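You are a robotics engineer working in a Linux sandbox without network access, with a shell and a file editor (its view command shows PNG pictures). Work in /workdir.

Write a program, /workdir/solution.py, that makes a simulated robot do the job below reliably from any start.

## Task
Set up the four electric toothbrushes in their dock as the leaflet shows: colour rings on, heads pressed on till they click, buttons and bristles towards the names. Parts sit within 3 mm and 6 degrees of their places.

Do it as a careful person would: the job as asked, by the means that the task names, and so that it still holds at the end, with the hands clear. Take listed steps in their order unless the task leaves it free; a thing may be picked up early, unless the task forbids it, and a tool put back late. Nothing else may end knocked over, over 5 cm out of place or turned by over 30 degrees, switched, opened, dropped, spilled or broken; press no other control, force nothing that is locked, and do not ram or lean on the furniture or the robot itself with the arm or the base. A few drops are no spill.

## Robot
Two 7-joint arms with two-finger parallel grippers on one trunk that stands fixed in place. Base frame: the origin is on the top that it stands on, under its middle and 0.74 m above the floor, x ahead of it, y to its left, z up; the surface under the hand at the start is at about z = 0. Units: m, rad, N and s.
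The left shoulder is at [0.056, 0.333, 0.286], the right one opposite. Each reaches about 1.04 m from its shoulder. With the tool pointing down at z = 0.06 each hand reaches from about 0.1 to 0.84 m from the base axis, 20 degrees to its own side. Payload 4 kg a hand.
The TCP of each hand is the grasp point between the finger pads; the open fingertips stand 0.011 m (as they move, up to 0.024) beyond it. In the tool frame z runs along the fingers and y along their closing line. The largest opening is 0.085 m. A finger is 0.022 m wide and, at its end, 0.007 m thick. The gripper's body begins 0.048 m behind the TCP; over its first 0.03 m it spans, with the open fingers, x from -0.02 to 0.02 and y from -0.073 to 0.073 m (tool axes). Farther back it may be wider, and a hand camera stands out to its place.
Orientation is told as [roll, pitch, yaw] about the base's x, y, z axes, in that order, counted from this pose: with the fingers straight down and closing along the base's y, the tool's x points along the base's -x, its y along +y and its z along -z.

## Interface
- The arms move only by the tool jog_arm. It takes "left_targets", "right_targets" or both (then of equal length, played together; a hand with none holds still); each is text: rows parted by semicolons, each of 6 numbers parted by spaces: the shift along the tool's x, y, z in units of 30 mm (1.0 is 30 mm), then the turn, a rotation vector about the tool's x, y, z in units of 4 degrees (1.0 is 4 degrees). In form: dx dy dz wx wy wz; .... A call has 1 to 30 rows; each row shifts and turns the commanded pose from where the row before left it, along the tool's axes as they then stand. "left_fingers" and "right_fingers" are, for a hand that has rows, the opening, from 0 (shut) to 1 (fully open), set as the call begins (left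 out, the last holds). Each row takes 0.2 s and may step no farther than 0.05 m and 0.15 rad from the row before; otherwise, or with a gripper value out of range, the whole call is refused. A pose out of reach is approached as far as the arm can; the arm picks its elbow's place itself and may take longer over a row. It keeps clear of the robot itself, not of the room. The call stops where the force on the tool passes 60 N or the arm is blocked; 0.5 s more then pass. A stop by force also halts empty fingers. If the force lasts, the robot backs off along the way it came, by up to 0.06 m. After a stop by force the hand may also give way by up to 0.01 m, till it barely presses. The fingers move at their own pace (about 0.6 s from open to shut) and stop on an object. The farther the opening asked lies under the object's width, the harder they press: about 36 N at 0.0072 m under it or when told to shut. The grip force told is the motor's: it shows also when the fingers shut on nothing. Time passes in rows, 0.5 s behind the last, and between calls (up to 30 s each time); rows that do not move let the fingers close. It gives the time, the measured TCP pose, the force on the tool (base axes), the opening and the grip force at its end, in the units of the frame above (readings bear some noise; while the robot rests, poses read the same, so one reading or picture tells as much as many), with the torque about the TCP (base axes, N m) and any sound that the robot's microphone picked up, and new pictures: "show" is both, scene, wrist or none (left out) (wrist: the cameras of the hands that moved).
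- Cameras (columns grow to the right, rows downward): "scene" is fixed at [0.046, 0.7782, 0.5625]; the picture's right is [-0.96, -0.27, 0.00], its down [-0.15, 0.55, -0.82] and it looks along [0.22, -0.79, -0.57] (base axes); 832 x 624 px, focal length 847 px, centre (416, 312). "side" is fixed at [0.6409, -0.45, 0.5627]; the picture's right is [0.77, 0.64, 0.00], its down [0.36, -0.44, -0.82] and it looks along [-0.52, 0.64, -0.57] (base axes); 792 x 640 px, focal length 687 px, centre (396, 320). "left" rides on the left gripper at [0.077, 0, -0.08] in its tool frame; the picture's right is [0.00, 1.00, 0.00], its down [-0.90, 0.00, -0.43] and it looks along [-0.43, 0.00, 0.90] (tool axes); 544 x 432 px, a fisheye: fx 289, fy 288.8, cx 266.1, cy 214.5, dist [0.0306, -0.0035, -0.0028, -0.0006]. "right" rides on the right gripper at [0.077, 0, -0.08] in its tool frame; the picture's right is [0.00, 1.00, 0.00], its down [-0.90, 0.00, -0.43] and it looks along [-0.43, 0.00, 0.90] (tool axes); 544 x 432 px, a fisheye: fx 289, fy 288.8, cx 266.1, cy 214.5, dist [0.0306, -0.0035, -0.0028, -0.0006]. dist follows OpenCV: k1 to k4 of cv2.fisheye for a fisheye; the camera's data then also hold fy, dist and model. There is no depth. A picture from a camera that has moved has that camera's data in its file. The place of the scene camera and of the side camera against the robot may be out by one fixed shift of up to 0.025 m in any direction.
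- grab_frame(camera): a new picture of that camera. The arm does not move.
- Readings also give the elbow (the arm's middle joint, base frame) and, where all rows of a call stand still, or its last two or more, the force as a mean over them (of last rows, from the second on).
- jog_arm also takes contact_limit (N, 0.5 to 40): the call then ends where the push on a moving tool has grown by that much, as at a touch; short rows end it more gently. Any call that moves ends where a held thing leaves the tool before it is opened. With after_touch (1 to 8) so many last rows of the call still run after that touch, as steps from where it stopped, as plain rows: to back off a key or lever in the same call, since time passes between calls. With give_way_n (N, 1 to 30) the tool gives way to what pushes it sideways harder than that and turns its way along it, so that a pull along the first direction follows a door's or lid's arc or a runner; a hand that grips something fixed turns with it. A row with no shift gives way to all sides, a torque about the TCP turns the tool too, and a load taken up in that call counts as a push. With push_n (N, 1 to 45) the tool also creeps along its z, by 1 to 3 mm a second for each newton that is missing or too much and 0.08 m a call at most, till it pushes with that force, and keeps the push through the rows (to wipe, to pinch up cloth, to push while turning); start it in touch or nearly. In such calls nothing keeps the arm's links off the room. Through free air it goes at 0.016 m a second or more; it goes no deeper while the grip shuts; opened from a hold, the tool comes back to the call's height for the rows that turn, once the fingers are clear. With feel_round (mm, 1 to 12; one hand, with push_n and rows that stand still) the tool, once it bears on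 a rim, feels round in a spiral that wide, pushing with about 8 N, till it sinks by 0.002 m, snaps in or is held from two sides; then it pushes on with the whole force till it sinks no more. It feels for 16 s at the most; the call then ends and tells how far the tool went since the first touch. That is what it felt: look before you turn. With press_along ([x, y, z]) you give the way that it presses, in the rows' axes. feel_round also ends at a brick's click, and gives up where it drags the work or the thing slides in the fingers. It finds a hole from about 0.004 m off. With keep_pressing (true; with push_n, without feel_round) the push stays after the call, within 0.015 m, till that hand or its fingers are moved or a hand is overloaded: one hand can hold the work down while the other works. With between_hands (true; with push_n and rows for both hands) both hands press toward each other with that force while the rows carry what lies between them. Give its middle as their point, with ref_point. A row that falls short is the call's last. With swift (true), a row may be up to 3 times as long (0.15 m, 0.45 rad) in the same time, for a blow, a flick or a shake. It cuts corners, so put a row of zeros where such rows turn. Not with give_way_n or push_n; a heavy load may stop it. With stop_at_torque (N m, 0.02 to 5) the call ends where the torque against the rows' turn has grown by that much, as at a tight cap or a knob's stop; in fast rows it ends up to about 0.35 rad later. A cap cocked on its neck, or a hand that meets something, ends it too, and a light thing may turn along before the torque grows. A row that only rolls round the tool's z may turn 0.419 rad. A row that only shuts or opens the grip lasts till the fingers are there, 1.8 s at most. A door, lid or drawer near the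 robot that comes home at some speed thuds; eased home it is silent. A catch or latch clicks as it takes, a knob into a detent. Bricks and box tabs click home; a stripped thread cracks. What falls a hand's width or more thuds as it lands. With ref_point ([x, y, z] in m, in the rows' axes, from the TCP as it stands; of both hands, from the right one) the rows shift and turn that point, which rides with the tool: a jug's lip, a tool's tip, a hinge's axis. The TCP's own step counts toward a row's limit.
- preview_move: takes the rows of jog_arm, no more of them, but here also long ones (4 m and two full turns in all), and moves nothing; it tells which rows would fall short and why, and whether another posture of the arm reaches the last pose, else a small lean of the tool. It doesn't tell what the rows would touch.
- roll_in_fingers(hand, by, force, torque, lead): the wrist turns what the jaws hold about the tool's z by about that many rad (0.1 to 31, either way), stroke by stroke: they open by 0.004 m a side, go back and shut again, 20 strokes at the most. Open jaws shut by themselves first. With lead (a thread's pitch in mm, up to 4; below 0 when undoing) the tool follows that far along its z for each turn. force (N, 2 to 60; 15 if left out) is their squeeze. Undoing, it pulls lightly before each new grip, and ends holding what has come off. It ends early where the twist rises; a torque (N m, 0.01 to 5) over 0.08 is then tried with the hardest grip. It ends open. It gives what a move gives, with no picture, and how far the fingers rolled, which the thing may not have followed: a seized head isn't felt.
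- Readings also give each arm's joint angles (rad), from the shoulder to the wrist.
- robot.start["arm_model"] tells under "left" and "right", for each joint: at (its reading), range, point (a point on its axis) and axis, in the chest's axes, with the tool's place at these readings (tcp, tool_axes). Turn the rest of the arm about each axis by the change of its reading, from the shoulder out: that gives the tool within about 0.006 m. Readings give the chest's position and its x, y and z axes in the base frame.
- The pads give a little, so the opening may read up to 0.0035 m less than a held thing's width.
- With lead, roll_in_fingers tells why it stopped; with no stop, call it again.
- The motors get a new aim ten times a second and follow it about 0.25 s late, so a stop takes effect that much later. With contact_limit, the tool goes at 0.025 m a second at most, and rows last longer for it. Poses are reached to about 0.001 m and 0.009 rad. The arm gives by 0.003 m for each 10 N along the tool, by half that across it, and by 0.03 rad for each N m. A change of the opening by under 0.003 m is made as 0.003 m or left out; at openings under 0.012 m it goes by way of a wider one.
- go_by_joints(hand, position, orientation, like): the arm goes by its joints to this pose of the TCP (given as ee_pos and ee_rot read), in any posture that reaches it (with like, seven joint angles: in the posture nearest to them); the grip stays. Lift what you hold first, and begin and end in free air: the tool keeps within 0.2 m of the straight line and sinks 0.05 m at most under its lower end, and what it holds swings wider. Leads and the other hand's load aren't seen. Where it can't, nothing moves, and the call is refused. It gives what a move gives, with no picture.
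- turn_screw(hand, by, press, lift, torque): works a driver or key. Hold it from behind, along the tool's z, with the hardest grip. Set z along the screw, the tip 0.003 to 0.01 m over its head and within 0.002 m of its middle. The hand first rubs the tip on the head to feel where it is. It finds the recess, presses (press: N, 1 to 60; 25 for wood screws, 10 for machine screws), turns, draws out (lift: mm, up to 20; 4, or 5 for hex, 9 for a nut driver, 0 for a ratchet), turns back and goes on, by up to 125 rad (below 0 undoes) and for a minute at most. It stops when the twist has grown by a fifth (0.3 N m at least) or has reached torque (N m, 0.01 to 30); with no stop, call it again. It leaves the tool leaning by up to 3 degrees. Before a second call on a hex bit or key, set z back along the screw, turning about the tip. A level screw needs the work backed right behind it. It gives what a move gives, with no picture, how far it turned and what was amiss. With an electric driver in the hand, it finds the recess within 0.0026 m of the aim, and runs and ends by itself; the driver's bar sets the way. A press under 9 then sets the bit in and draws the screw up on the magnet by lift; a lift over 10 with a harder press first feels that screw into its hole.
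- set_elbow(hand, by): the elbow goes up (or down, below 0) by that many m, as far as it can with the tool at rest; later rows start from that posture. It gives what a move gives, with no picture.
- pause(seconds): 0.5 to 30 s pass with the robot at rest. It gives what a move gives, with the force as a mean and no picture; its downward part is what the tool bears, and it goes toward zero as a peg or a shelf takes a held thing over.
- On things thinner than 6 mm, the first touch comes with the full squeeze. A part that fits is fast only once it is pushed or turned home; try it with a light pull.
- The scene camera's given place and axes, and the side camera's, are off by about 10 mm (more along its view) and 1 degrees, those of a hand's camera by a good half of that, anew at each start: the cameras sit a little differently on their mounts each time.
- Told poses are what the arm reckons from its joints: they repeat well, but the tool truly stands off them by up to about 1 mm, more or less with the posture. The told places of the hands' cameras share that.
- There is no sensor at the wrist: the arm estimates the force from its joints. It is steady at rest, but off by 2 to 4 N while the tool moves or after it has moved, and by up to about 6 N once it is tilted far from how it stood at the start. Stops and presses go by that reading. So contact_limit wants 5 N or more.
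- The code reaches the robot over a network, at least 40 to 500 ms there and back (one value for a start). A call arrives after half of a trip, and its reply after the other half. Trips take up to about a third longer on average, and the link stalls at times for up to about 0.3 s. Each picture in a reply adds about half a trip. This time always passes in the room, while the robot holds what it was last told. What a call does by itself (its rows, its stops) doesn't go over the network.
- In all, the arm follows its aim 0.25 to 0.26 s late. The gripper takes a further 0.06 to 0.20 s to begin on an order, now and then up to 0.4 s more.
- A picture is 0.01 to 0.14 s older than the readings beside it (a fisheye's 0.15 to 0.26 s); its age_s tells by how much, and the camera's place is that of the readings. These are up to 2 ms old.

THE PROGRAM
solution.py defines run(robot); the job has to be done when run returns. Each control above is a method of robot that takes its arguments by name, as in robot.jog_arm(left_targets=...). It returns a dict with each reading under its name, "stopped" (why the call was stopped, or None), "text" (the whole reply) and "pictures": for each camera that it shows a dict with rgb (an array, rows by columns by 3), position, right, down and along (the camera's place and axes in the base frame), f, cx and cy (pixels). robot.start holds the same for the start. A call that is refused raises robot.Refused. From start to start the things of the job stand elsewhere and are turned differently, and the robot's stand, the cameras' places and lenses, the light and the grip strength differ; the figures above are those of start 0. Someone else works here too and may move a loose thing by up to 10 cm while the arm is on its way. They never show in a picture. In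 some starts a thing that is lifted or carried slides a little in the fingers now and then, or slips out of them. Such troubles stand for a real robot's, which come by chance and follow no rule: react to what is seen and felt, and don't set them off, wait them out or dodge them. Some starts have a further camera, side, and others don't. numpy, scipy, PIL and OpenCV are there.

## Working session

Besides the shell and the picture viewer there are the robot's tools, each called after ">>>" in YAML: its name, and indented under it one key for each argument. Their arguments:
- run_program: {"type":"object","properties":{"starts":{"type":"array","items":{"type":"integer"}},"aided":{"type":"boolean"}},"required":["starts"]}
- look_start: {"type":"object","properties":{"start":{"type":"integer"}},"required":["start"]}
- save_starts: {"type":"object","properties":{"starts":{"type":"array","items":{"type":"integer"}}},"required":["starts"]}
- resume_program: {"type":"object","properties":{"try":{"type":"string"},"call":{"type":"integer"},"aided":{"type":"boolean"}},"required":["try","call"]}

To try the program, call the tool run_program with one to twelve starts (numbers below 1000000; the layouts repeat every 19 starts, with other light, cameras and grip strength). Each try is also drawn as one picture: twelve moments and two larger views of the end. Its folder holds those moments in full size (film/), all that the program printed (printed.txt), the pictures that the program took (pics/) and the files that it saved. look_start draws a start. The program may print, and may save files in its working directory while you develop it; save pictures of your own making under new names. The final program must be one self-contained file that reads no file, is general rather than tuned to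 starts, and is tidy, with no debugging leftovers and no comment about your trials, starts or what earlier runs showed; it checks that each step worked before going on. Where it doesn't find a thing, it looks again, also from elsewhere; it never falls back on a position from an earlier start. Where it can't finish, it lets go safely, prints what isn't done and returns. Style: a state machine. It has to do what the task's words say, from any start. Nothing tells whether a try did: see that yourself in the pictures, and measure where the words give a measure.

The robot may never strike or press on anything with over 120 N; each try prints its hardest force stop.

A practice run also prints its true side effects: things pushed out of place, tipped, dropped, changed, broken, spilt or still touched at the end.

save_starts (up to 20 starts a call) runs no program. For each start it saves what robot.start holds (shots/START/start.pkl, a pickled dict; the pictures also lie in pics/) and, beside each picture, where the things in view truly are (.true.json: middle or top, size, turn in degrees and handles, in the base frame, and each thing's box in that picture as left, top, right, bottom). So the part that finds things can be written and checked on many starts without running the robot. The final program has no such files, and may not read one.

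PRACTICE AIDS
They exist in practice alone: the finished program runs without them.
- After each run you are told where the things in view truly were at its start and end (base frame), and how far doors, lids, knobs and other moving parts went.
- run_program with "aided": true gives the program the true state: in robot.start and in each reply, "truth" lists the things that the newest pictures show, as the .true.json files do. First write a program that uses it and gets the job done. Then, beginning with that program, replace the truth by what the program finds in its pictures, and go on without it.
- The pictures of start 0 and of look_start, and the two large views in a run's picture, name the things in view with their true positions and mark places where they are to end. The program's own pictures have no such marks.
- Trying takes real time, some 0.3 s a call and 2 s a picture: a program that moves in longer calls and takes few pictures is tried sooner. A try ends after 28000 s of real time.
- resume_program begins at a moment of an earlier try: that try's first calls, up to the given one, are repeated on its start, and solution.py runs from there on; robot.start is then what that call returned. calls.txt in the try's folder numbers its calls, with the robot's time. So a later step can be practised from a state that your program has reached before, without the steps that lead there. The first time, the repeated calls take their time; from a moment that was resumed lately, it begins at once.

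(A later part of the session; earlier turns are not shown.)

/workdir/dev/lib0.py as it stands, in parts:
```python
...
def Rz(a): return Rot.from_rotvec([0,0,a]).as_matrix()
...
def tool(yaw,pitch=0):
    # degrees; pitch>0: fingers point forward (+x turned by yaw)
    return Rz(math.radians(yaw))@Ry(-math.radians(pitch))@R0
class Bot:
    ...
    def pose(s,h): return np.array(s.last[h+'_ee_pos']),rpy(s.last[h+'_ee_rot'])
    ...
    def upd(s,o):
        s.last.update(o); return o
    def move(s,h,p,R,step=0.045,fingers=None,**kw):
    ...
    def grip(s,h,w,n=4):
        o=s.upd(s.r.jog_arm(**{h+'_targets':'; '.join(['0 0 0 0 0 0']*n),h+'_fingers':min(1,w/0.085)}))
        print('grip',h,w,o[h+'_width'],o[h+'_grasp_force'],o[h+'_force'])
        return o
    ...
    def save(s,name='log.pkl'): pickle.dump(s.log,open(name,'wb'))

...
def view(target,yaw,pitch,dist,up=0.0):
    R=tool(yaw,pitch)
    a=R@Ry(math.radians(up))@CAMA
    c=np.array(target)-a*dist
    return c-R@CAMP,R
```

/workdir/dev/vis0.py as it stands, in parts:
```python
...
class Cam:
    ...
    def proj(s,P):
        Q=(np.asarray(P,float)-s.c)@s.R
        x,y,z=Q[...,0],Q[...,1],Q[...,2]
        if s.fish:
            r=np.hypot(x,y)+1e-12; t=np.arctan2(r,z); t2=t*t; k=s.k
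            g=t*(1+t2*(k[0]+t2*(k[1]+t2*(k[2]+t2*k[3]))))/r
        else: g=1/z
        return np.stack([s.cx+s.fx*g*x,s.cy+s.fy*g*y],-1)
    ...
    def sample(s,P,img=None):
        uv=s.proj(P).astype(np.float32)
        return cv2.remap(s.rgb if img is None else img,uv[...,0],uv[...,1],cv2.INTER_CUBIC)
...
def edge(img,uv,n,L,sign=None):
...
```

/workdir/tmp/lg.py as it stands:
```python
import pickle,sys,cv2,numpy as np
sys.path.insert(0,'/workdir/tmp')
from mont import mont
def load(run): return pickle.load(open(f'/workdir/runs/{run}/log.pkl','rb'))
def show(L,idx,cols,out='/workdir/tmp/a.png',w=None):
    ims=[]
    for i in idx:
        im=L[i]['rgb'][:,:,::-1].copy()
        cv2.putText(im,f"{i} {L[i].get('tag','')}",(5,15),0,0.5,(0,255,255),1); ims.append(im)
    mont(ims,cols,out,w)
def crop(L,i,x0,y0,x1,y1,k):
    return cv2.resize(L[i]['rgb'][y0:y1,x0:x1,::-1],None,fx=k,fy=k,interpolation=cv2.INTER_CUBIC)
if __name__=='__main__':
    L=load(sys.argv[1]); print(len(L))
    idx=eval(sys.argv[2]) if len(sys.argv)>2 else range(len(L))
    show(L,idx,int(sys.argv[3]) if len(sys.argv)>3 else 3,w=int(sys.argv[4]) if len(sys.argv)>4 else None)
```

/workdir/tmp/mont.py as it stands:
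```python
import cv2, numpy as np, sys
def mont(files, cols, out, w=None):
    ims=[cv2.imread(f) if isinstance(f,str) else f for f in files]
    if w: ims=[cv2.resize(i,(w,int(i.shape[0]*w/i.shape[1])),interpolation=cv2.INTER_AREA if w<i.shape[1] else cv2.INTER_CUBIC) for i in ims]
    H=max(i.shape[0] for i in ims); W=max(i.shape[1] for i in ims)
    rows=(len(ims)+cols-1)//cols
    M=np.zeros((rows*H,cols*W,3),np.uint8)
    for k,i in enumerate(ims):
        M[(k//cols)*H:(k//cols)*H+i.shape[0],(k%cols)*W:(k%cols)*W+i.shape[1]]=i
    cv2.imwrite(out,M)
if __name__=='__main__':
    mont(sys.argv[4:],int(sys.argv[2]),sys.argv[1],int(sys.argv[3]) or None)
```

```bash
cd /workdir; cat > dev/kin0.py <<'EOF'
import numpy as np, math
from scipy.spatial.transform import Rotation as Rot
def skew(a): return np.array([[0,-a[2],a[1]],[a[2],0,-a[0]],[-a[1],a[0],0.]])
class Arm:
    def __init__(s,start,h):
        m=start['arm_model'][h]; c=np.array(start['chest position']); A=np.array(start['chest axes']).T
        s.q0=np.array(m['at']); s.lim=np.array(m['range']); s.pt=np.array(m['point'])@A.T+c
        s.ax=np.array(m['axis'])@A.T; s.ax/=np.linalg.norm(s.ax,axis=1)[:,None]
        s.tcp=A@np.array(m['tcp'])+c; U,_,V=np.linalg.svd(A@np.array(m['tool_axes']).T); s.Rt=U@V
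        s.K=np.array([skew(a) for a in s.ax]); s.K2=s.K@s.K
    def fk(s,q):
        d=np.asarray(q)-s.q0; R=np.eye(3); t=np.zeros(3); P=[];A=[]
        for i in range(7):
            P.append(R@s.pt[i]+t); A.append(R@s.ax[i])
            Ri=np.eye(3)+math.sin(d[i])*s.K[i]+(1-math.cos(d[i]))*s.K2[i]
            t=t+R@(s.pt[i]-Ri@s.pt[i]); R=R@Ri
        return R@s.tcp+t,R@s.Rt,np.array(P),np.array(A)
    def jac(s,q):
        p,R,P,A=s.fk(q); return p,R,np.vstack([np.cross(A,p-P).T,A.T])
    def track(s,q,p1,R1,n=40,W=None):
        p0,R0,_,_=s.fk(q); rv=Rot.from_matrix(R1@R0.T).as_rotvec(); q=np.array(q,float)
        W=np.eye(7) if W is None else np.diag(W)
        for i in range(1,n+1):
            pt=p0+(p1-p0)*i/n; Rt=Rot.from_rotvec(rv*i/n).as_matrix()@R0
            for _ in range(2):
                p,R,J=s.jac(q); e=np.r_[pt-p,Rot.from_matrix(Rt@R.T).as_rotvec()]
                q=q+W@J.T@np.linalg.solve(J@W@J.T+1e-6*np.eye(6),e)
        return q
EOF
python3 - <<'EOF'
import sys; sys.path[:0]=['tmp','dev']
from lg import *; from kin0 import *; from lib0 import rpy
np.set_printoptions(precision=2,suppress=True,linewidth=200)
st=pickle.load(open('shots/0/start.pkl','rb'))
import re
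for h in('right','left'):
    a=Arm(st,h); q=a.q0
    for l in open('runs/003_start0/printed.txt'):
        if not l.startswith('move '+h): continue
        q1=np.array(eval(re.search(r'q (\[.*?\])',l).group(1)))
        p,R,P,A=a.fk(q1); qs=a.track(q,p,R)
        tgt=np.array([float(v) for v in re.search(r'\[(.*?)\]',l).group(1).split()])
        print(h,q1,'pred-err',qs-q1,'fk',(p-tgt)*1000,'elb',P[3]); q=q1
EOF
```

```text
right [ 1.1   0.74 -0.08  1.14  0.06  1.26  1.96] pred-err [ 0.01 -0.    0.02  0.   -0.01 -0.    0.01] fk [ 1.34 -0.41  2.1 ] elb [ 0.19 -0.08  0.6 ]
right [ 0.83  1.12 -0.22  0.68 -0.15  1.62  2.21] pred-err [ 0.   -0.    0.01  0.   -0.01  0.    0.  ] fk [-0.65 -0.31  0.27] elb [ 0.32 -0.05  0.47]
right [ 1.02  0.82 -0.3   1.12  0.23  1.24  2.88] pred-err [-0.    0.   -0.01 -0.    0.01  0.   -0.  ] fk [-0.61  0.19  0.64] elb [ 0.22 -0.07  0.57]
right [ 0.79  1.02 -0.99  1.11  0.82  1.38  3.06] pred-err [ 0.2  -0.16  0.58  0.01 -0.48 -0.16  0.27] fk [0.54 0.31 1.64] elb [ 0.32 -0.08  0.51]
right [ 0.44  0.87 -1.1   1.68  0.95  0.81  2.88] pred-err [ 0.01 -0.01  0.02  0.   -0.02 -0.01  0.01] fk [-1.07  0.11  0.93] elb [ 0.35 -0.2   0.56]
right [ 0.39  0.77 -1.26  1.45  0.73  1.45  3.06] pred-err [ 0.01 -0.03  0.06  0.   -0.04 -0.03  0.04] fk [ 0.21  0.11 -0.31] elb [ 0.33 -0.23  0.59]
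right [ 0.4   0.99 -1.17  1.66  0.97  1.19  2.9 ] pred-err [ 0.02 -0.03  0.06  0.   -0.05 -0.04  0.03] fk [-0.61  0.87  1.29] elb [ 0.38 -0.2   0.52]
right [ 0.53  0.81 -0.83  1.66  0.7   0.99  1.53] pred-err [ 0.   -0.    0.01  0.   -0.   -0.    0.  ] fk [-0.72  0.12  0.22] elb [ 0.32 -0.18  0.58]
right [ 0.56  0.89 -0.77  1.7   0.77  0.89  1.48] pred-err [-0.  0. -0. -0.  0.  0. -0.] fk [ 0.85  0.15 -0.35] elb [ 0.34 -0.16  0.56]
right [ 0.4   0.57 -0.99  1.54  0.49  1.3   1.69] pred-err [-0.    0.   -0.01 -0.    0.    0.   -0.  ] fk [-0.03 -0.35  1.28] elb [ 0.27 -0.25  0.64]
right [ 0.28  0.55 -1.01  2.09  0.63  0.85  1.63] pred-err [ 0.01 -0.01  0.02  0.   -0.01 -0.01  0.01] fk [ 0.17 -0.65  0.02] elb [ 0.27 -0.28  0.65]
right [ 0.14  0.92 -1.04  1.74  0.45  1.19  1.98] pred-err [-0.  0. -0. -0.  0.  0. -0.] fk [-0.08 -0.71  0.15] elb [ 0.39 -0.29  0.54]
right [ 0.09  0.81 -1.5   2.2   0.94  1.11  2.76] pred-err [-0.  0. -0. -0.  0.  0. -0.] fk [ 0.05 -0.84  0.82] elb [ 0.36 -0.31  0.58]
right [-0.42  0.94 -1.67  2.52  1.3   0.71  2.72] pred-err [ 0.    0.01 -0.    0.    0.    0.01 -0.  ] fk [ 0.21 -0.43  0.  ] elb [ 0.36 -0.48  0.54]
right [-0.43  1.05 -2.3   2.21  0.86  1.33  2.8 ] pred-err [-0.17 -0.15  0.1  -0.   -0.13 -0.19  0.22] fk [-0.09 -0.95  0.22] elb [ 0.38 -0.49  0.5 ]
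right [-0.73  1.1  -2.36  1.99  0.74  1.97  3.07] pred-err [-0.01 -0.    0.   -0.   -0.   -0.01  0.01] fk [ 1.07 -0.43  0.83] elb [ 0.33 -0.59  0.48]
left [-1.64  0.74 -1.87  1.6   0.71  1.75  2.97] pred-err [-0.08 -0.19  0.2  -0.   -0.17 -0.15  0.22] fk [ 0.71 -0.7   0.75] elb [0.03 0.61 0.6 ]
left [-1.15  0.62 -1.59  2.06  0.67  1.19  2.4 ] pred-err [-0. -0.  0. -0. -0. -0.  0.] fk [-0.26  0.    0.07] elb [0.15 0.55 0.63]
left [-0.57  0.87 -1.33  1.7   0.7   1.71  2.73] pred-err [-0.  0. -0. -0.  0.  0. -0.] fk [ 0.51 -0.09  1.66] elb [0.32 0.51 0.56]
left [-1.24  1.36 -2.22  2.26  1.03  1.55  3.  ] pred-err [-0.17 -0.22  0.2  -0.   -0.09 -0.29  0.23] fk [ 0.42 -0.76  0.99] elb [0.18 0.72 0.38]
left [-1.14  2.15 -2.95  2.33  1.03  2.05  3.06] pred-err [-0.45 -0.18  0.61 -0.02  0.03 -0.49  0.33] fk [-0.61  0.41  1.91] elb [0.19 0.66 0.06]
```

```bash
cd /workdir; cat >> dev/kin0.py <<'EOF'
    def ik(s,q,p1,R1,it=60):
        q=np.array(q,float)
        for _ in range(it):
            p,R,J=s.jac(q); e=np.r_[p1-p,Rot.from_matrix(R1@R.T).as_rotvec()]
            if np.linalg.norm(e)<1e-5: return q
            d=J.T@np.linalg.solve(J@J.T+1e-4*np.eye(6),e); d*=min(1,0.4/np.abs(d).max()); q=q+d
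            q=(q+np.pi)%(2*np.pi)-np.pi; q[[1,3,5]]=np.clip(q[[1,3,5]],s.lim[[1,3,5],0],s.lim[[1,3,5],1])
    def best(s,p,R,qc,n=60):
        rng=np.random.default_rng(0); out=[]
        for k in range(n):
            q=s.ik(np.r_[rng.uniform(-2,2),rng.uniform(0,1.2),rng.uniform(-1.5,1.5),rng.uniform(.5,2.3),rng.uniform(-2,2),rng.uniform(-1.5,1.5),rng.uniform(-3,3)],p,R)
            if q is None: continue
            m=np.minimum(q-s.lim[:,0],s.lim[:,1]-q).min()
            if m<0.1: continue
            out.append((s.fk(q)[2][3,2]+0.3*min(m,0.4)-0.01*np.abs(q-qc).sum(),q))
        return [q for _,q in sorted(out,key=lambda t:-t[0])]
EOF
cat >> dev/lib0.py <<'EOF'
from kin0 import Arm
def goj(b,h,p,R,q=None):
    a=Arm(b.r.start,h) if 'arm_model' in b.r.start else None; qc=np.array(b.last[h+'_joint angles'])
    for q in ([q] if q is not None else a.best(np.array(p),R,qc)[:3]):
        t0=b.last['t']
        try: o=b.upd(b.r.go_by_joints(hand=h,position=[float(v) for v in p],orientation=[float(v) for v in Rot.from_matrix(R@R0.T).as_euler('xyz')],like=[float(v) for v in q]))
        except b.r.Refused as e: print('REFUSED',np.round(q,2),e); continue
        pe,Re=b.pose(h); b.cmd[h]=(np.array(p,float),R)
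        print('goj',h,'dq',np.round(q-qc,2),'qerr',np.round(o[h+'_joint angles']-q,3),'err',np.round((pe-p)*1000,1),f"dt {o['t']-t0:.1f}",o['stopped'])
        return o
EOF
cat > solution.py <<'EOF'
import sys, os
sys.path.insert(0,'/workdir/dev')
from lib0 import *
def run(robot):
    b=Bot(robot)
    def snap(h,tag): b.upd(robot.pause(seconds=0.5)); b.snap(h,tag)
    o=goj(b,'right',[0.33,-0.1,0.3],tool(0)); print(o['text'])
    b.move('left',[0.35,0.35,0.45],tool(0))
    goj(b,'left',*view([0.33,-0.1,0.38],-90,64.6,0.36,8)); snap('left','g_side')
    b.grip('right',0.0); snap('left','g_side_shut')
    goj(b,'right',[0.33,-0.1,0.3],tool(90))
    goj(b,'left',*view([0.33,-0.1,0.33],-90,64.6,0.24,8))
    for w in (0.085,0.045,0.028,0.0):
        b.grip('right',w); snap('left',f'g_front{w}')
    goj(b,'right',[0.33,-0.1,0.3],tool(0)); b.grip('right',0.03); snap('left','g_side30')
    goj(b,'left',*view([0.33,-0.1,0.38],-90,64.6,0.36,8))
    goj(b,'right',[0.33,-0.1,0.3],tool(90)); snap('left','g_front_far')
    goj(b,'left',[0.35,0.45,0.45],tool(0))
    b.grip('right',0.085)
    goj(b,'right',*view([0.0,0.0,0.15],90,64.6,0.33,8)) and snap('right','mast')
    goj(b,'right',*view([0.0,0.0,0.45],90,64.6,0.33,8)) and snap('right','mast')
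    goj(b,'right',*view([0.0,0.0,0.1],180,35,0.35,8)) and snap('right','mast')
    goj(b,'right',*view([0.1,0.0,0.0],0,-25,0.55,0)) and snap('right','top')
    b.save()
EOF
```

```text
(no output)
```

>>> run_program:
  starts: [9]

```text
start 9: the program ran to its end; ended at 157 s after 43 calls; force stops 0; side effects: none; picture: runs/004_start9/film.png
truly, at the start (base frame, m): toothbrush dock middle [0.318, -0.093, 0.017], turned 30.0 degrees; black toothbrush handle middle [0.114, 0.137, 0.085], turned -86.0 degrees; red brush ring middle [0.163, -0.258, 0.004], turned 88.0 degrees; white toothbrush handle middle [0.328, 0.15, 0.085], turned -119.0 degrees; purple brush ring middle [0.224, 0.109, 0.004], turned 168.0 degrees; pink toothbrush handle middle [0.107, 0.082, 0.085], turned -26.0 degrees; yellow brush ring middle [0.4, -0.225, 0.004], turned 132.0 degrees; green toothbrush handle middle [0.224, 0.205, 0.085], turned -106.0 degrees; blue brush ring middle [0.352, -0.308, 0.004], turned -89.0 degrees; fresh brush head middle [0.288, -0.241, 0.05], turned -89.0 degrees; fresh brush head middle [0.289, -0.281, 0.05], turned -89.0 degrees; fresh brush head middle [0.289, -0.321, 0.05], turned -89.0 degrees; fresh brush head middle [0.29, -0.361, 0.05], turned -89.0 degrees; leaflet middle [0.582, -0.132, 0.133], turned -86.0 degrees; snake plant middle [0.645, -0.59, 0.25], turned -90.0 degrees; tenth socket switch middle [0.809, -0.485, 0.287], turned to 7.0 degrees (shut -7.0, open 7.0)
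truly, at the end (base frame, m): toothbrush dock middle [0.318, -0.093, 0.017], turned 30.0 degrees; black toothbrush handle middle [0.114, 0.137, 0.085], turned -86.0 degrees; red brush ring middle [0.163, -0.258, 0.004], turned 88.0 degrees; white toothbrush handle middle [0.328, 0.15, 0.085], turned -119.0 degrees; purple brush ring middle [0.224, 0.109, 0.004], turned 168.0 degrees; pink toothbrush handle middle [0.107, 0.082, 0.085], turned -26.0 degrees; yellow brush ring middle [0.4, -0.225, 0.004], turned 132.0 degrees; green toothbrush handle middle [0.224, 0.205, 0.085], turned -106.0 degrees; blue brush ring middle [0.352, -0.308, 0.004], turned -89.0 degrees; fresh brush head middle [0.288, -0.241, 0.05], turned -89.0 degrees; fresh brush head middle [0.289, -0.281, 0.05], turned -89.0 degrees; fresh brush head middle [0.289, -0.321, 0.05], turned -89.0 degrees; fresh brush head middle [0.29, -0.361, 0.05], turned -89.0 degrees
truly, parts that move: tenth socket switch turns from -7 (shut) to 7 (open) degrees: 7 at the start, 7 to 7 on the way, 7 at the end
0.1709, 0.2432, 0.6821]
right_ee_pos: [0.3301, -0.1005, 0.3005]
right_ee_rot: [-0.005, 0.0, 0.002]
right_force: [1.7, 0.2, -0.5]
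right_torque: [0.04, 0.21, -0.02]
right_width: 0.0852
right_grasp_force: 0.0
right_joint angles: [0.817, 0.129, 0.129, 1.744, -0.012, 1.272, 2.457]
right_elbow: [0.1009, -0.2939, 0.703]
chest position: [0.0001, -0.0, 0.2858]
chest axes: [[1.0, 0.0, 0.0], [0.0, 1.0, 0.0], [0.0, 0.0, 1.0]]
move left [0.35 0.35 0.45] err [0.5 0.2 0.1] ang 0.11 q [1.11, -0.145, 1.007, 1.468, 0.124, 1.749, 3.058] F [-1.5, -0.1, -0.4] w 0.0852 t 19.0
goj left dq [-0.29  0.05  0.11  0.5  -1.1  -0.11 -4.2 ] qerr [-0.079  0.012 -0.071 -0.002 -0.004  0.012  0.007] err [-0.3  0.2 -0.8] dt 13.1 None
grip right 0.0 0.0 37.5 [1.6, 1.0, -1.1]
goj right dq [-0.04 -0.   -0.05  0.    0.   -0.   -4.71] qerr [ 0.064 -0.002  0.07   0.006 -0.005 -0.004  0.01 ] err [-0.2 -0.4 -0.5] dt 15.0 None
goj left dq [ 0.    0.09 -0.35  0.19 -0.25 -0.36  0.1 ] qerr [ 0.127 -0.006  0.127  0.002  0.005 -0.005 -0.   ] err [ 0.  -0.1  0.2] dt 2.1 None
grip right 0.085 0.0852 0.1 [0.8, 0.7, -1.4]
grip right 0.045 0.0452 0.0 [1.0, 0.7, -1.4]
grip right 0.028 0.028 0.0 [0.6, -0.7, -1.9]
grip right 0.0 0.0 35.5 [0.9, -0.6, -1.8]
goj right dq [-0.02  0.   -0.01 -0.   -0.    0.    4.71] qerr [-0.089  0.    -0.103 -0.     0.013 -0.004 -0.016] err [-0.6  0.  -0.6] dt 14.8 None
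grip right 0.03 0.03 0.1 [0.3, 0.6, 0.6]
goj left dq [-0.05 -0.1   0.29 -0.19  0.24  0.35 -0.11] qerr [-0.072  0.007 -0.062  0.002 -0.008  0.009  0.009] err [0.  0.4 0.2] dt 2.4 None
goj right dq [-0.    0.   -0.   -0.    0.    0.   -4.71] qerr [ 0.034 -0.002  0.041  0.001 -0.006  0.     0.01 ] err [-0.1 -0.3  0.1] dt 14.6 None
goj left dq [-0.03  0.05  0.04 -0.55  1.01  0.09 -1.63] qerr [-0.193  0.011 -0.178 -0.003 -0.014  0.     0.011] err [-0.4 -0.1 -0.2] dt 6.1 None
grip right 0.085 0.0852 0.0 [0.3, -1.4, -1.5]
goj right dq [-1.11  0.55  2.49  0.23  0.81  0.54  3.91] qerr [ 0.017 -0.009  0.001 -0.     0.004  0.013 -0.013] err [ 0.2 -0.   0.3] dt 18.2 None
REFUSED [ 0.97  0.37  0.17  1.64 -0.49  1.59 -0.7 ] it found no way there; nothing moved
REFUSED [ 1.09  0.37  0.34  1.65 -0.52  1.62 -0.65] it found no way there; nothing moved
goj right dq [ 1.43 -0.29 -2.22 -0.33 -1.32 -0.21 -2.28] qerr [-0.009 -0.002 -0.018 -0.002  0.006 -0.005 -0.006] err [-0.1  0.4 -0.1] dt 13.9 None
goj right dq [-0.38 -0.17 -0.73 -0.34  0.2   0.23  2.63] qerr [-0.003 -0.001 -0.004 -0.001  0.003 -0.    -0.004] err [0.2 0.1 0.6] dt 9.0 None
```

```bash
cd /workdir; grep -v '^left_\|^right_\|^grip' runs/004_start9/printed.txt | head -8|cut -c1-250; python3 tmp/lg.py 004_start9 "[0,2,3,4,6,7,8,9,10]" 3
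```

```text
goj right dq [ 0.57 -0.24 -0.75  0.2   0.28 -0.12  4.95] qerr [-0.078  0.003 -0.092 -0.006  0.017  0.003 -0.018] err [ 0.1 -0.5  0.5] dt 15.2 None
t: 15.2
chest position: [0.0001, -0.0, 0.2858]
chest axes: [[1.0, 0.0, 0.0], [0.0, 1.0, 0.0], [0.0, 0.0, 1.0]]
move left [0.35 0.35 0.45] err [0.5 0.2 0.1] ang 0.11 q [1.11, -0.145, 1.007, 1.468, 0.124, 1.749, 3.058] F [-1.5, -0.1, -0.4] w 0.0852 t 19.0
goj left dq [-0.29  0.05  0.11  0.5  -1.1  -0.11 -4.2 ] qerr [-0.079  0.012 -0.071 -0.002 -0.004  0.012  0.007] err [-0.3  0.2 -0.8] dt 13.1 None
goj right dq [-0.04 -0.   -0.05  0.    0.   -0.   -4.71] qerr [ 0.064 -0.002  0.07   0.006 -0.005 -0.004  0.01 ] err [-0.2 -0.4 -0.5] dt 15.0 None
goj left dq [ 0.    0.09 -0.35  0.19 -0.25 -0.36  0.1 ] qerr [ 0.127 -0.006  0.127  0.002  0.005 -0.005 -0.   ] err [ 0.  -0.1  0.2] dt 2.1 None
11
```

View /workdir/tmp/a.png

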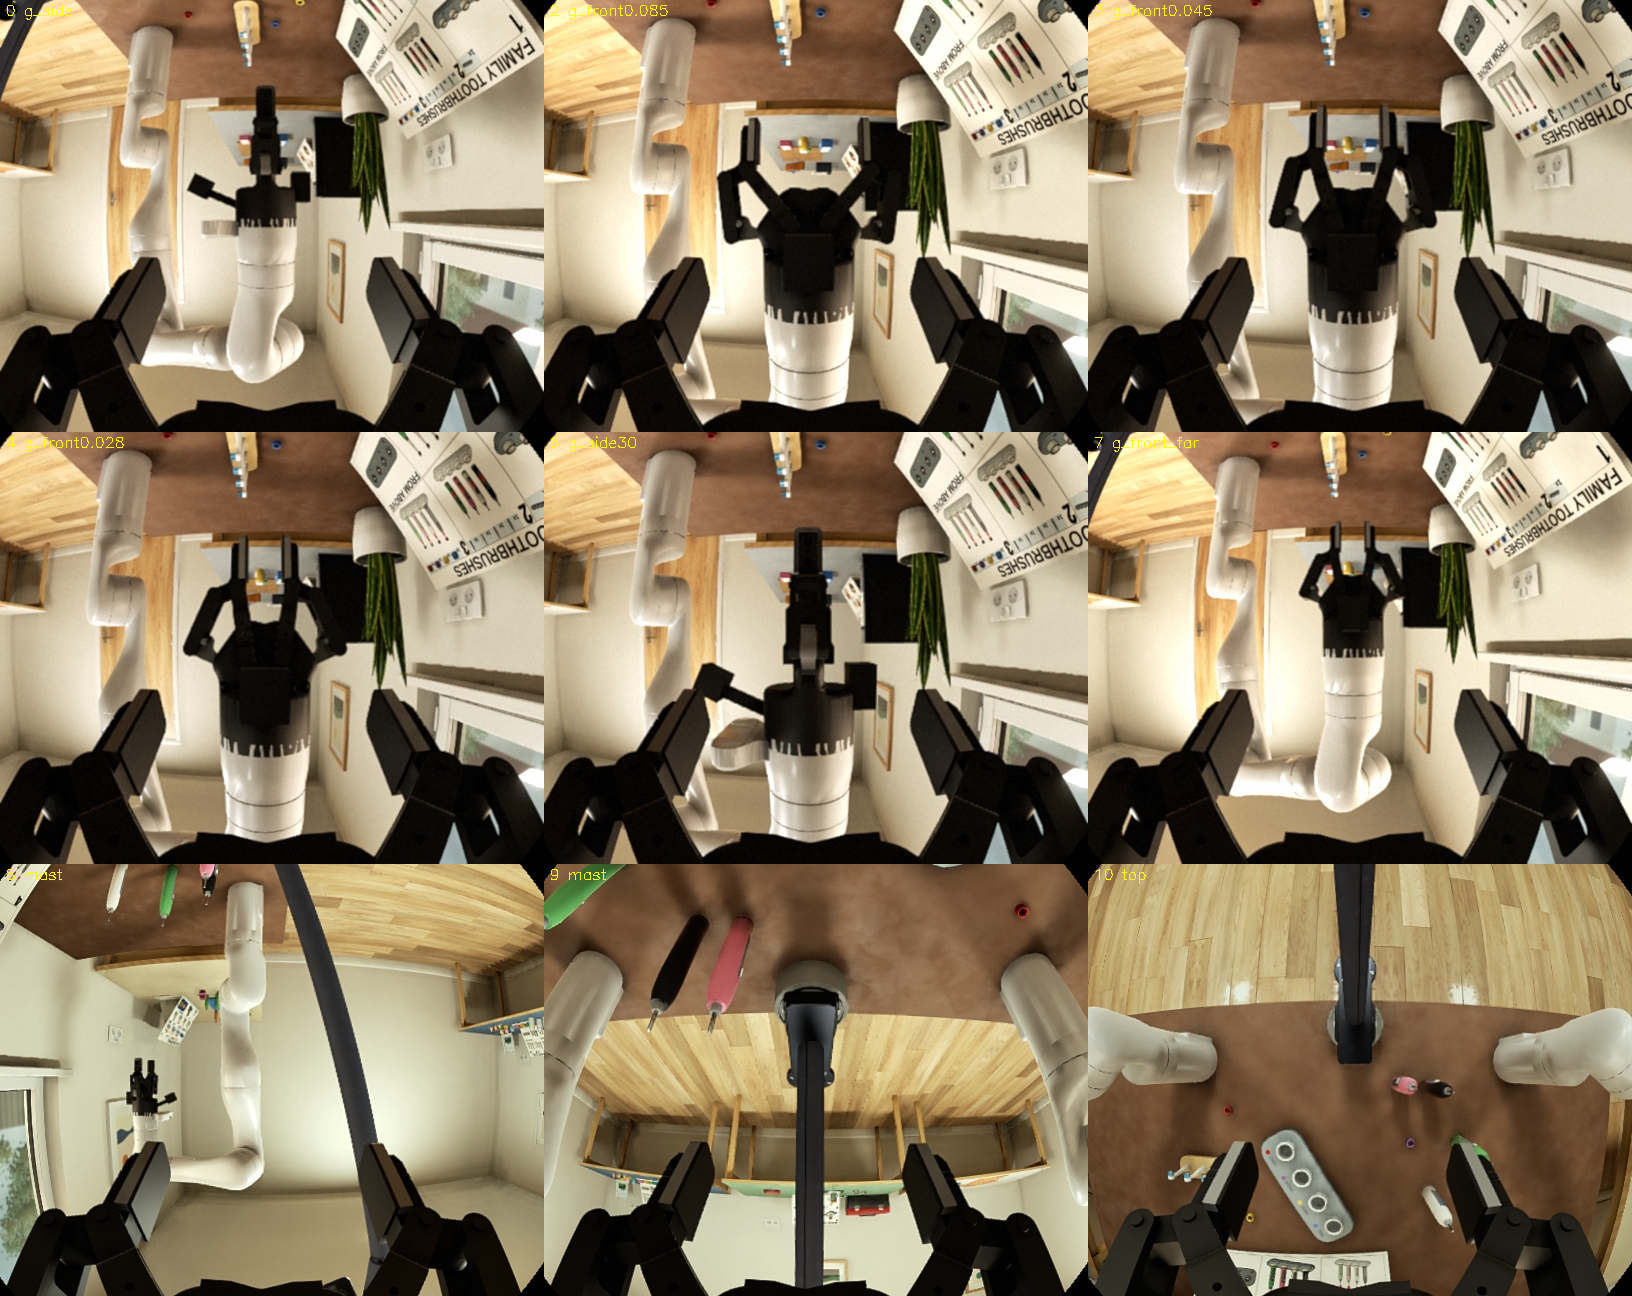

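```bash
cd /workdir; cat > tmp/rect.py <<'EOF'
import sys; sys.path[:0]=['/workdir/tmp','/workdir/dev']
from lg import *; from vis0 import *; from lib0 import rpy
def rect(cam,o,ux,uy,xr,yr,res,grid=0.01,gam=0.55,lab=2):
    xs=np.arange(xr[0],xr[1],res); ys=np.arange(yr[1],yr[0],-res); X,Y=np.meshgrid(xs,ys)
    im=cam.sample(np.array(o)+X[...,None]*np.array(ux)+Y[...,None]*np.array(uy))[:,:,::-1]
    im=(255*(im/255.)**gam).astype(np.uint8).copy(); ov=im.copy()
    for k in range(math.ceil(xr[0]/grid),int(xr[1]/grid)+1):
        u=int(round((k*grid-xr[0])/res)); cv2.line(ov,(u,0),(u,im.shape[0]),(255,255,0) if k else (0,0,255),1)
        if k%lab==0: cv2.putText(im,f'{k*grid*1000:.0f}',(u-8,10),0,0.35,(0,0,255),1);cv2.putText(ov,f'{k*grid*1000:.0f}',(u-8,10),0,0.35,(0,0,255),1)
    for k in range(math.ceil(yr[0]/grid),int(yr[1]/grid)+1):
        v=int(round((yr[1]-k*grid)/res)); cv2.line(ov,(0,v),(im.shape[1],v),(255,255,0) if k else (0,0,255),1)
        if k%lab==0: cv2.putText(im,f'{k*grid*1000:.0f}',(0,v+3),0,0.35,(0,0,255),1);cv2.putText(ov,f'{k*grid*1000:.0f}',(0,v+3),0,0.35,(0,0,255),1)
    return cv2.addWeighted(im,0.75,ov,0.25,0)
EOF
python3 - <<'EOF'
import sys; sys.path[:0]=['tmp','dev']
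from rect import *
L=load('004_start9')
o=[0.33,-0.1,0.3]
ims=[rect(Cam(L[6]),o,[-1,0,0],[0,0,1],(-0.08,0.12),(-0.04,0.2),0.0004)]
ims+=[rect(Cam(L[i]),o,[-1,0,0],[0,0,1],(-0.1,0.1),(-0.04,0.2),0.0004) for i in (3,4)]
ims+=[rect(Cam(L[0]),o,[-1,0,0],[0,0,1],(-0.12,0.28),(-0.04,0.44),0.0008,0.02)]
ims+=[rect(Cam(L[8]),[0,0,0],[1,0,0],[0,0,1],(-0.4,0.35),(0,0.9),0.0015,0.05)]
ims+=[rect(Cam(L[10]),[0,0,0.09],[0,-1,0],[1,0,0],(-0.125,0.125),(-0.17,0.13),0.0005,0.01)]
mont(ims,3,'tmp/a.png')
EOF
```

```text
(no output)
```

View /workdir/tmp/a.png

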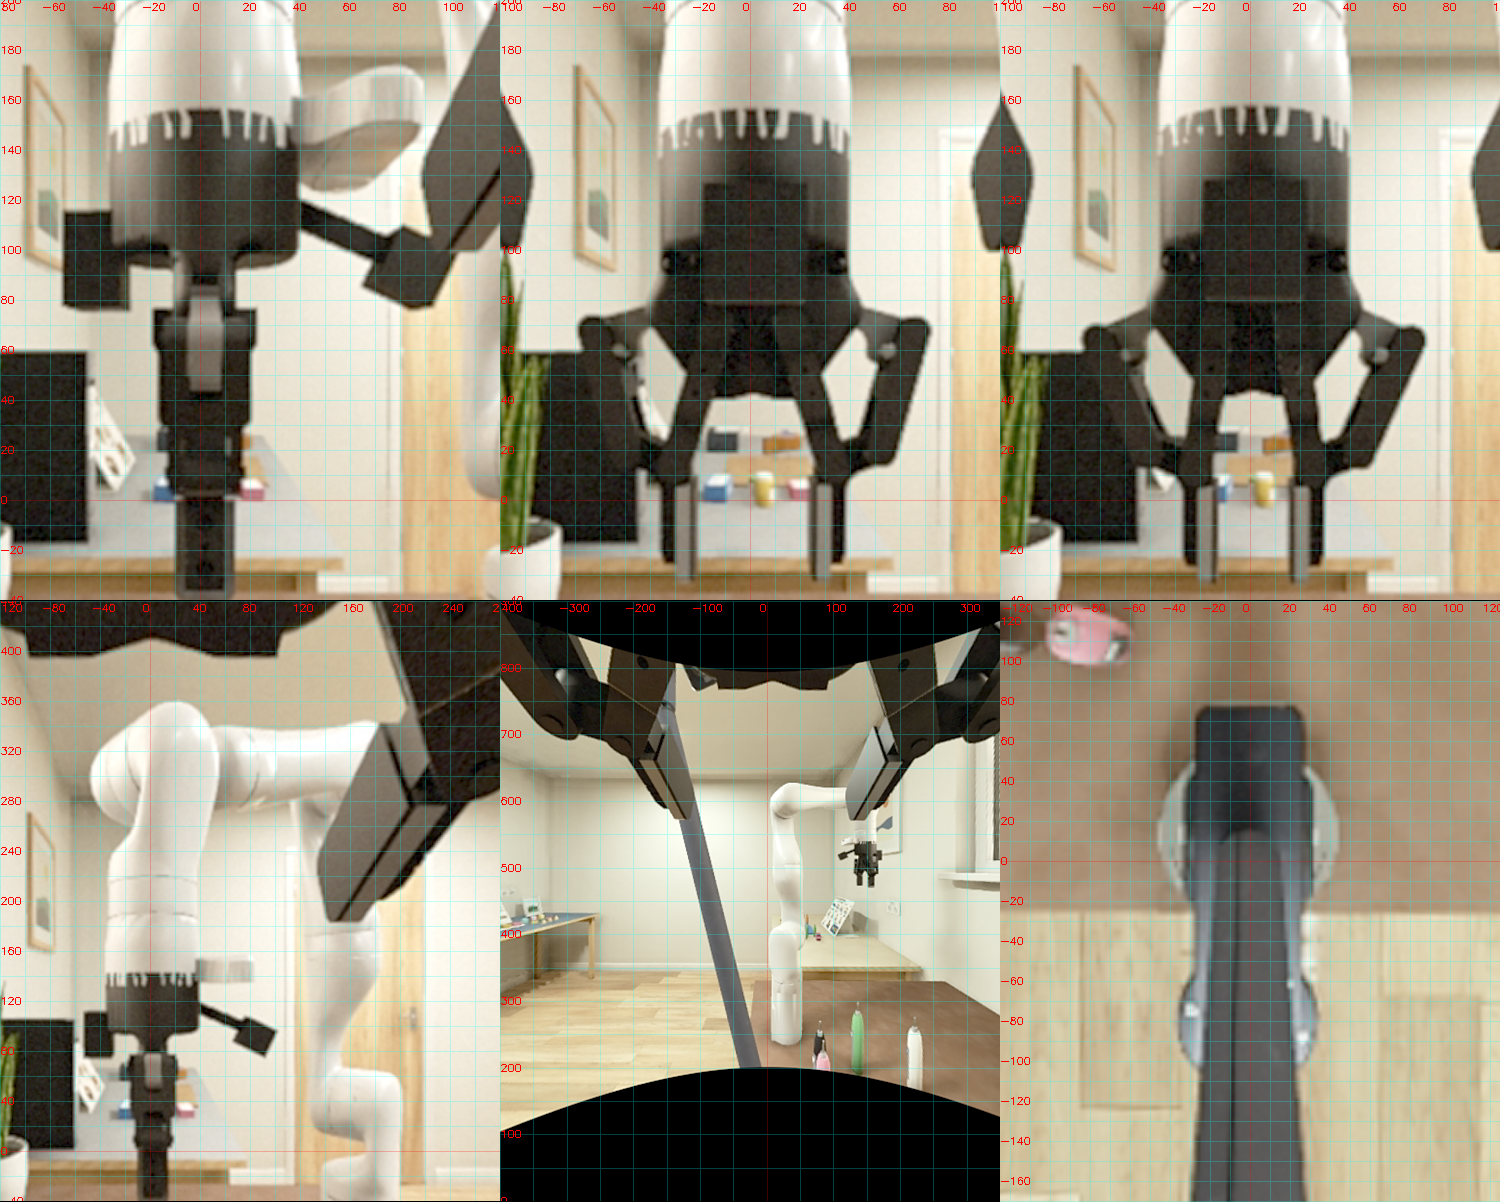

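```bash
cd /workdir; cat > tmp/cal.py <<'EOF'
import sys; sys.path[:0]=['/workdir/tmp','/workdir/dev']
from rect import *; from lib0 import Rz,Ry
from scipy.optimize import least_squares
a=np.linspace(0,2*np.pi,32,endpoint=False); U=np.stack([np.cos(a),np.sin(a),0*a],1)
def dockpts(d,g=0):
    P=[]
    for k in range(4):
        s=np.array([(k-1.5)*0.06,0.008,0.0335])
        P+=[s+U*(0.0186+g),s+U*(0.0139+g),np.array([(k-1.5)*0.06-0.014,-0.028,0.02])+U*(0.0047+g)]
    return np.concatenate(P)@Rz(d[2]).T+[d[0],d[1],0]
kind=np.tile(np.repeat([0,1,2],32),4)
def calib(pics,dock,fix=0.0005,Ls=(8,6,4,3,2,2),verbose=True):
    cams=[Cam(p) for p in pics]; gs=[cv2.GaussianBlur(c.rgb.astype(np.float32),(0,0),0.6) for c in cams]
    x=np.r_[np.zeros(6),dock]; x0=x.copy()
    for L_ in Ls:
        obs=[]
        for c,g in zip(cams,gs):
            c.set(x[:6]); uv=c.proj(dockpts(x[6:])); n=c.proj(dockpts(x[6:],0.0005))-uv
            t=(np.roll(uv.reshape(-1,32,2),1,1)-np.roll(uv.reshape(-1,32,2),-1,1)).reshape(-1,2); nn=np.stack([t[:,1],-t[:,0]],1); nn*=np.sign((nn*n).sum(1))[:,None]; n=nn/np.linalg.norm(nn,axis=1)[:,None]
            o,s=edge(g.mean(2),uv,n,L_,np.where(kind==0,-1,1)); o2,s2=edge(g,uv,n,L_); o=np.where(kind==2,o2,o); s=np.where(kind==2,s2,s)
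            ok=(s>8)&(uv[:,0]>5)&(uv[:,0]<539)&(uv[:,1]>5)&(uv[:,1]<330)
            obs.append((ok,uv+n*o[:,None],n))
        def f(z):
            P=dockpts(z[6:])
            return np.concatenate([((c.set(z[:6]).proj(P)-m)*n).sum(1)[ok] for c,(ok,m,n) in zip(cams,obs)]+[(z-x0)/np.r_[[0.01]*3,[0.02]*3,fix,fix,fix*10]])
        r=least_squares(f,x,loss='soft_l1' if L_>3 else 'cauchy',f_scale=0.3,x_scale=0.001); x=r.x
    if verbose: print(np.round(x*1000,1),np.median(abs(r.fun)))
    return x
EOF
python3 - <<'EOF'
import sys; sys.path[:0]=['tmp','dev']
from cal import *
L=load('003_start0')
d=[0.289,0.225,math.radians(-170.5)]
xl=calib(L[12:16],d); xr=calib([L[i] for i in (0,1,2,3,4,6,7)],d)
def side(i,x,o,xr_,yr,res,grid):
    c=Cam(L[i],x[:6]); v=np.array(o)-c.c; v[2]=0; v/=np.linalg.norm(v)
    return rect(c,o,np.cross(v,[0,0,1]),[0,0,1],xr_,yr,res,grid,0.8)
ims=[side(15,xl,[0.328,0.351,0],(-0.03,0.03),(-0.01,0.18),0.00018,0.005),side(15,xl,[0.38,0.344,0],(-0.03,0.03),(-0.01,0.18),0.00018,0.005),
 side(11,xr,[0.215,-0.107,0],(-0.018,0.018),(0.0,0.1),0.0001,0.005),side(5,xr,[0.197,0.012,0],(-0.018,0.018),(0.0,0.1),0.0001,0.005),
 rect(Cam(L[7],xr[:6]),[0.242,0.081,0.008],[1,0,0],[0,1,0],(-0.018,0.018),(-0.018,0.018),0.0001,0.002,0.8,5)]
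mont(ims,5,'tmp/a.png')
EOF
```

```text
[-3.2000e+00  1.9000e+00  7.8000e+00  3.5000e+00  5.5000e+00  1.4400e+01
  2.8900e+02  2.2400e+02 -2.9734e+03] 0.23886836719193255
[ 1.9000e+00  7.0000e-01 -3.5000e+00 -5.9000e+00  3.2000e+00 -3.1000e+00
  2.8880e+02  2.2550e+02 -2.9733e+03] 0.266064352003167
```

View /workdir/tmp/a.png

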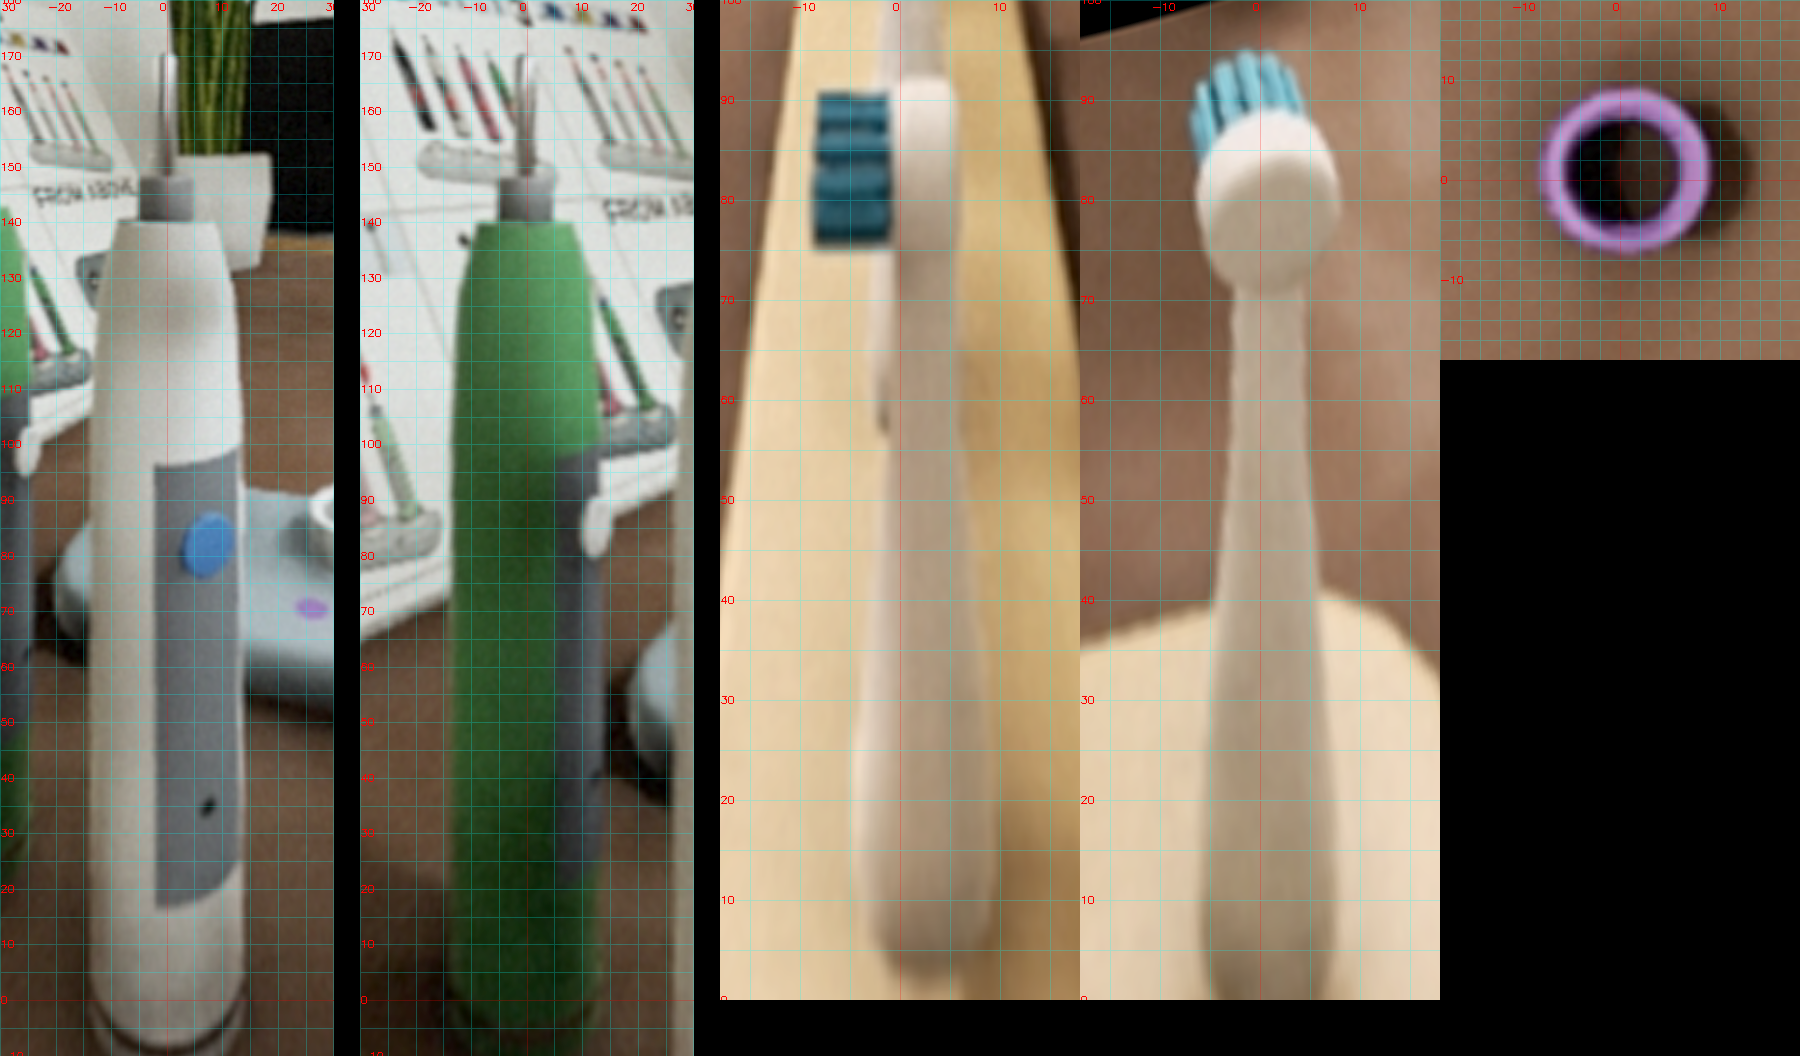

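```bash
cd /workdir; cat > solution.py <<'EOF'
import sys, os
sys.path.insert(0,'/workdir/dev')
from lib0 import *
def run(robot):
    b=Bot(robot); h='right'
    T=robot.start['truth']
    def tr(n,T=None): return [t for t in (T or robot.start['truth']) if n in t['name']]
    def snap(tag,c=h):
        o=b.upd(robot.pause(seconds=0.5)); p=b.snap(c,tag); print(tag,o[h+'_ee_pos'],o[h+'_mean force'],o[h+'_width']); return p['truth']
    def extra(o): print('  ',[l for l in o['text'].split('\n') if not l.startswith(('left','right_','chest','t:'))],o[h+'_ee_pos'],o[h+'_force'],o[h+'_width'])
    b.move('left',[0.4,0.45,0.4],tool(0))
    d=tr('dock')[0]; dy=math.radians(d['yaw'])
    S=np.array(d['centre'])*[1,1,0]+Rz(dy)@[-0.03,0.008,0]
    w=tr('white')[0]; c=np.array(w['centre'])*[1,1,0]; Z=np.array([0,0,1.])
    b.move(h,b.cmd[h][0]*[1,1,0]+Z*0.33,tool(0))
    y0=w['yaw']+90+180+45; y1=d['yaw']+90+180+45
    goj(b,h,c+Z*0.3,tool(y0)); b.grip(h,0.05)
    b.move(h,c+Z*0.21,tool(y0)); snap('hover')
    b.move(h,c+Z*0.128,tool(y0),0.02); snap('around'); b.grip(h,0); snap('grip')
    b.move(h,c+Z*0.32,tool(y0),0.03); print(tr('white',snap('lift')))
    goj(b,h,S+Z*0.32,tool(y1)); b.move(h,S+Z*0.172,tool(y1),0.03); print(S,tr('white',snap('over')))
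    extra(b.move(h,S+Z*0.14,tool(y1),0.003,contact_limit=6)); print(tr('white',snap('in')))
    b.grip(h,0.045); b.move(h,S+Z*0.26,tool(y1),0.03); print(tr('white',snap('placed')))
    S=np.array(tr('white',b.log[-1]['truth'])[0]['centre'])*[1,1,0]
    c=np.array(tr('yellow')[0]['centre'])*[1,1,0]
    b.move(h,S*[1,1,0]+Z*0.3,tool(y1))
    goj(b,h,c+Z*0.28,tool(90)); b.grip(h,0.035); b.move(h,c+Z*0.06,tool(90)); snap('ringhover')
    extra(b.move(h,c+Z*0.015,tool(90),0.003,contact_limit=6)); snap('touch')
    b.move(h,c+Z*0.026,tool(90)); b.grip(h,0.0); b.move(h,c+Z*0.28,tool(90)); print(tr('yellow',snap('ring held')))
    goj(b,h,S+Z*0.28,tool(y1)); b.move(h,S+Z*0.222,tool(y1),0.02); snap('ring over')
    extra(b.move(h,S+Z*0.178,tool(y1),0.003,contact_limit=6)); print(tr('yellow',snap('ring on')))
    b.grip(h,0.03); b.move(h,S+Z*0.3,tool(y1),0.02); print(tr('yellow',snap('ring left')))
    hd=tr('fresh')[1]; c=np.array(hd['centre'])*[1,1,0]+Rz(math.radians(hd['yaw']))@[0,0.002,0]; y0=hd['yaw']+270; y1=d['yaw']+270
    goj(b,h,c+Z*0.3,tool(y0)); b.grip(h,0.026); b.move(h,c+Z*0.13,tool(y0)); snap('head hover')
    b.move(h,c+Z*0.097,tool(y0),0.01); snap('head around'); b.grip(h,0); snap('head grip')
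    extra(b.move(h,c+Z*0.13,tool(y0),0.005)); b.move(h,c+Z*0.33,tool(y0)); print(tr('fresh',snap('head held')))
    goj(b,h,S+Z*0.33,tool(y1)); b.move(h,S+Z*0.28,tool(y1),0.02); snap('head over')
    extra(b.move(h,S+Z*0.245,tool(y1),0.002,contact_limit=6)); T=snap('head on'); print(S,tr('fresh',T),tr('white',T))
    extra(b.move(h,b.cmd[h][0],tool(y1),push_n=10)); 
    for f in (15,25,35):
        extra(b.upd(robot.jog_arm(right_targets='; '.join(['0 0 0 0 0 0']*8),push_n=f)))
    T=snap('pressed'); print(S,tr('fresh',T),tr('white',T)); b.cmd[h]=b.pose(h)
    b.grip(h,0.03); b.move(h,S+Z*0.33,tool(y1),0.02); T=snap('end');print(S,tr('fresh',T),tr('white',T))
    b.save()
EOF
```

```text
(no output)
```

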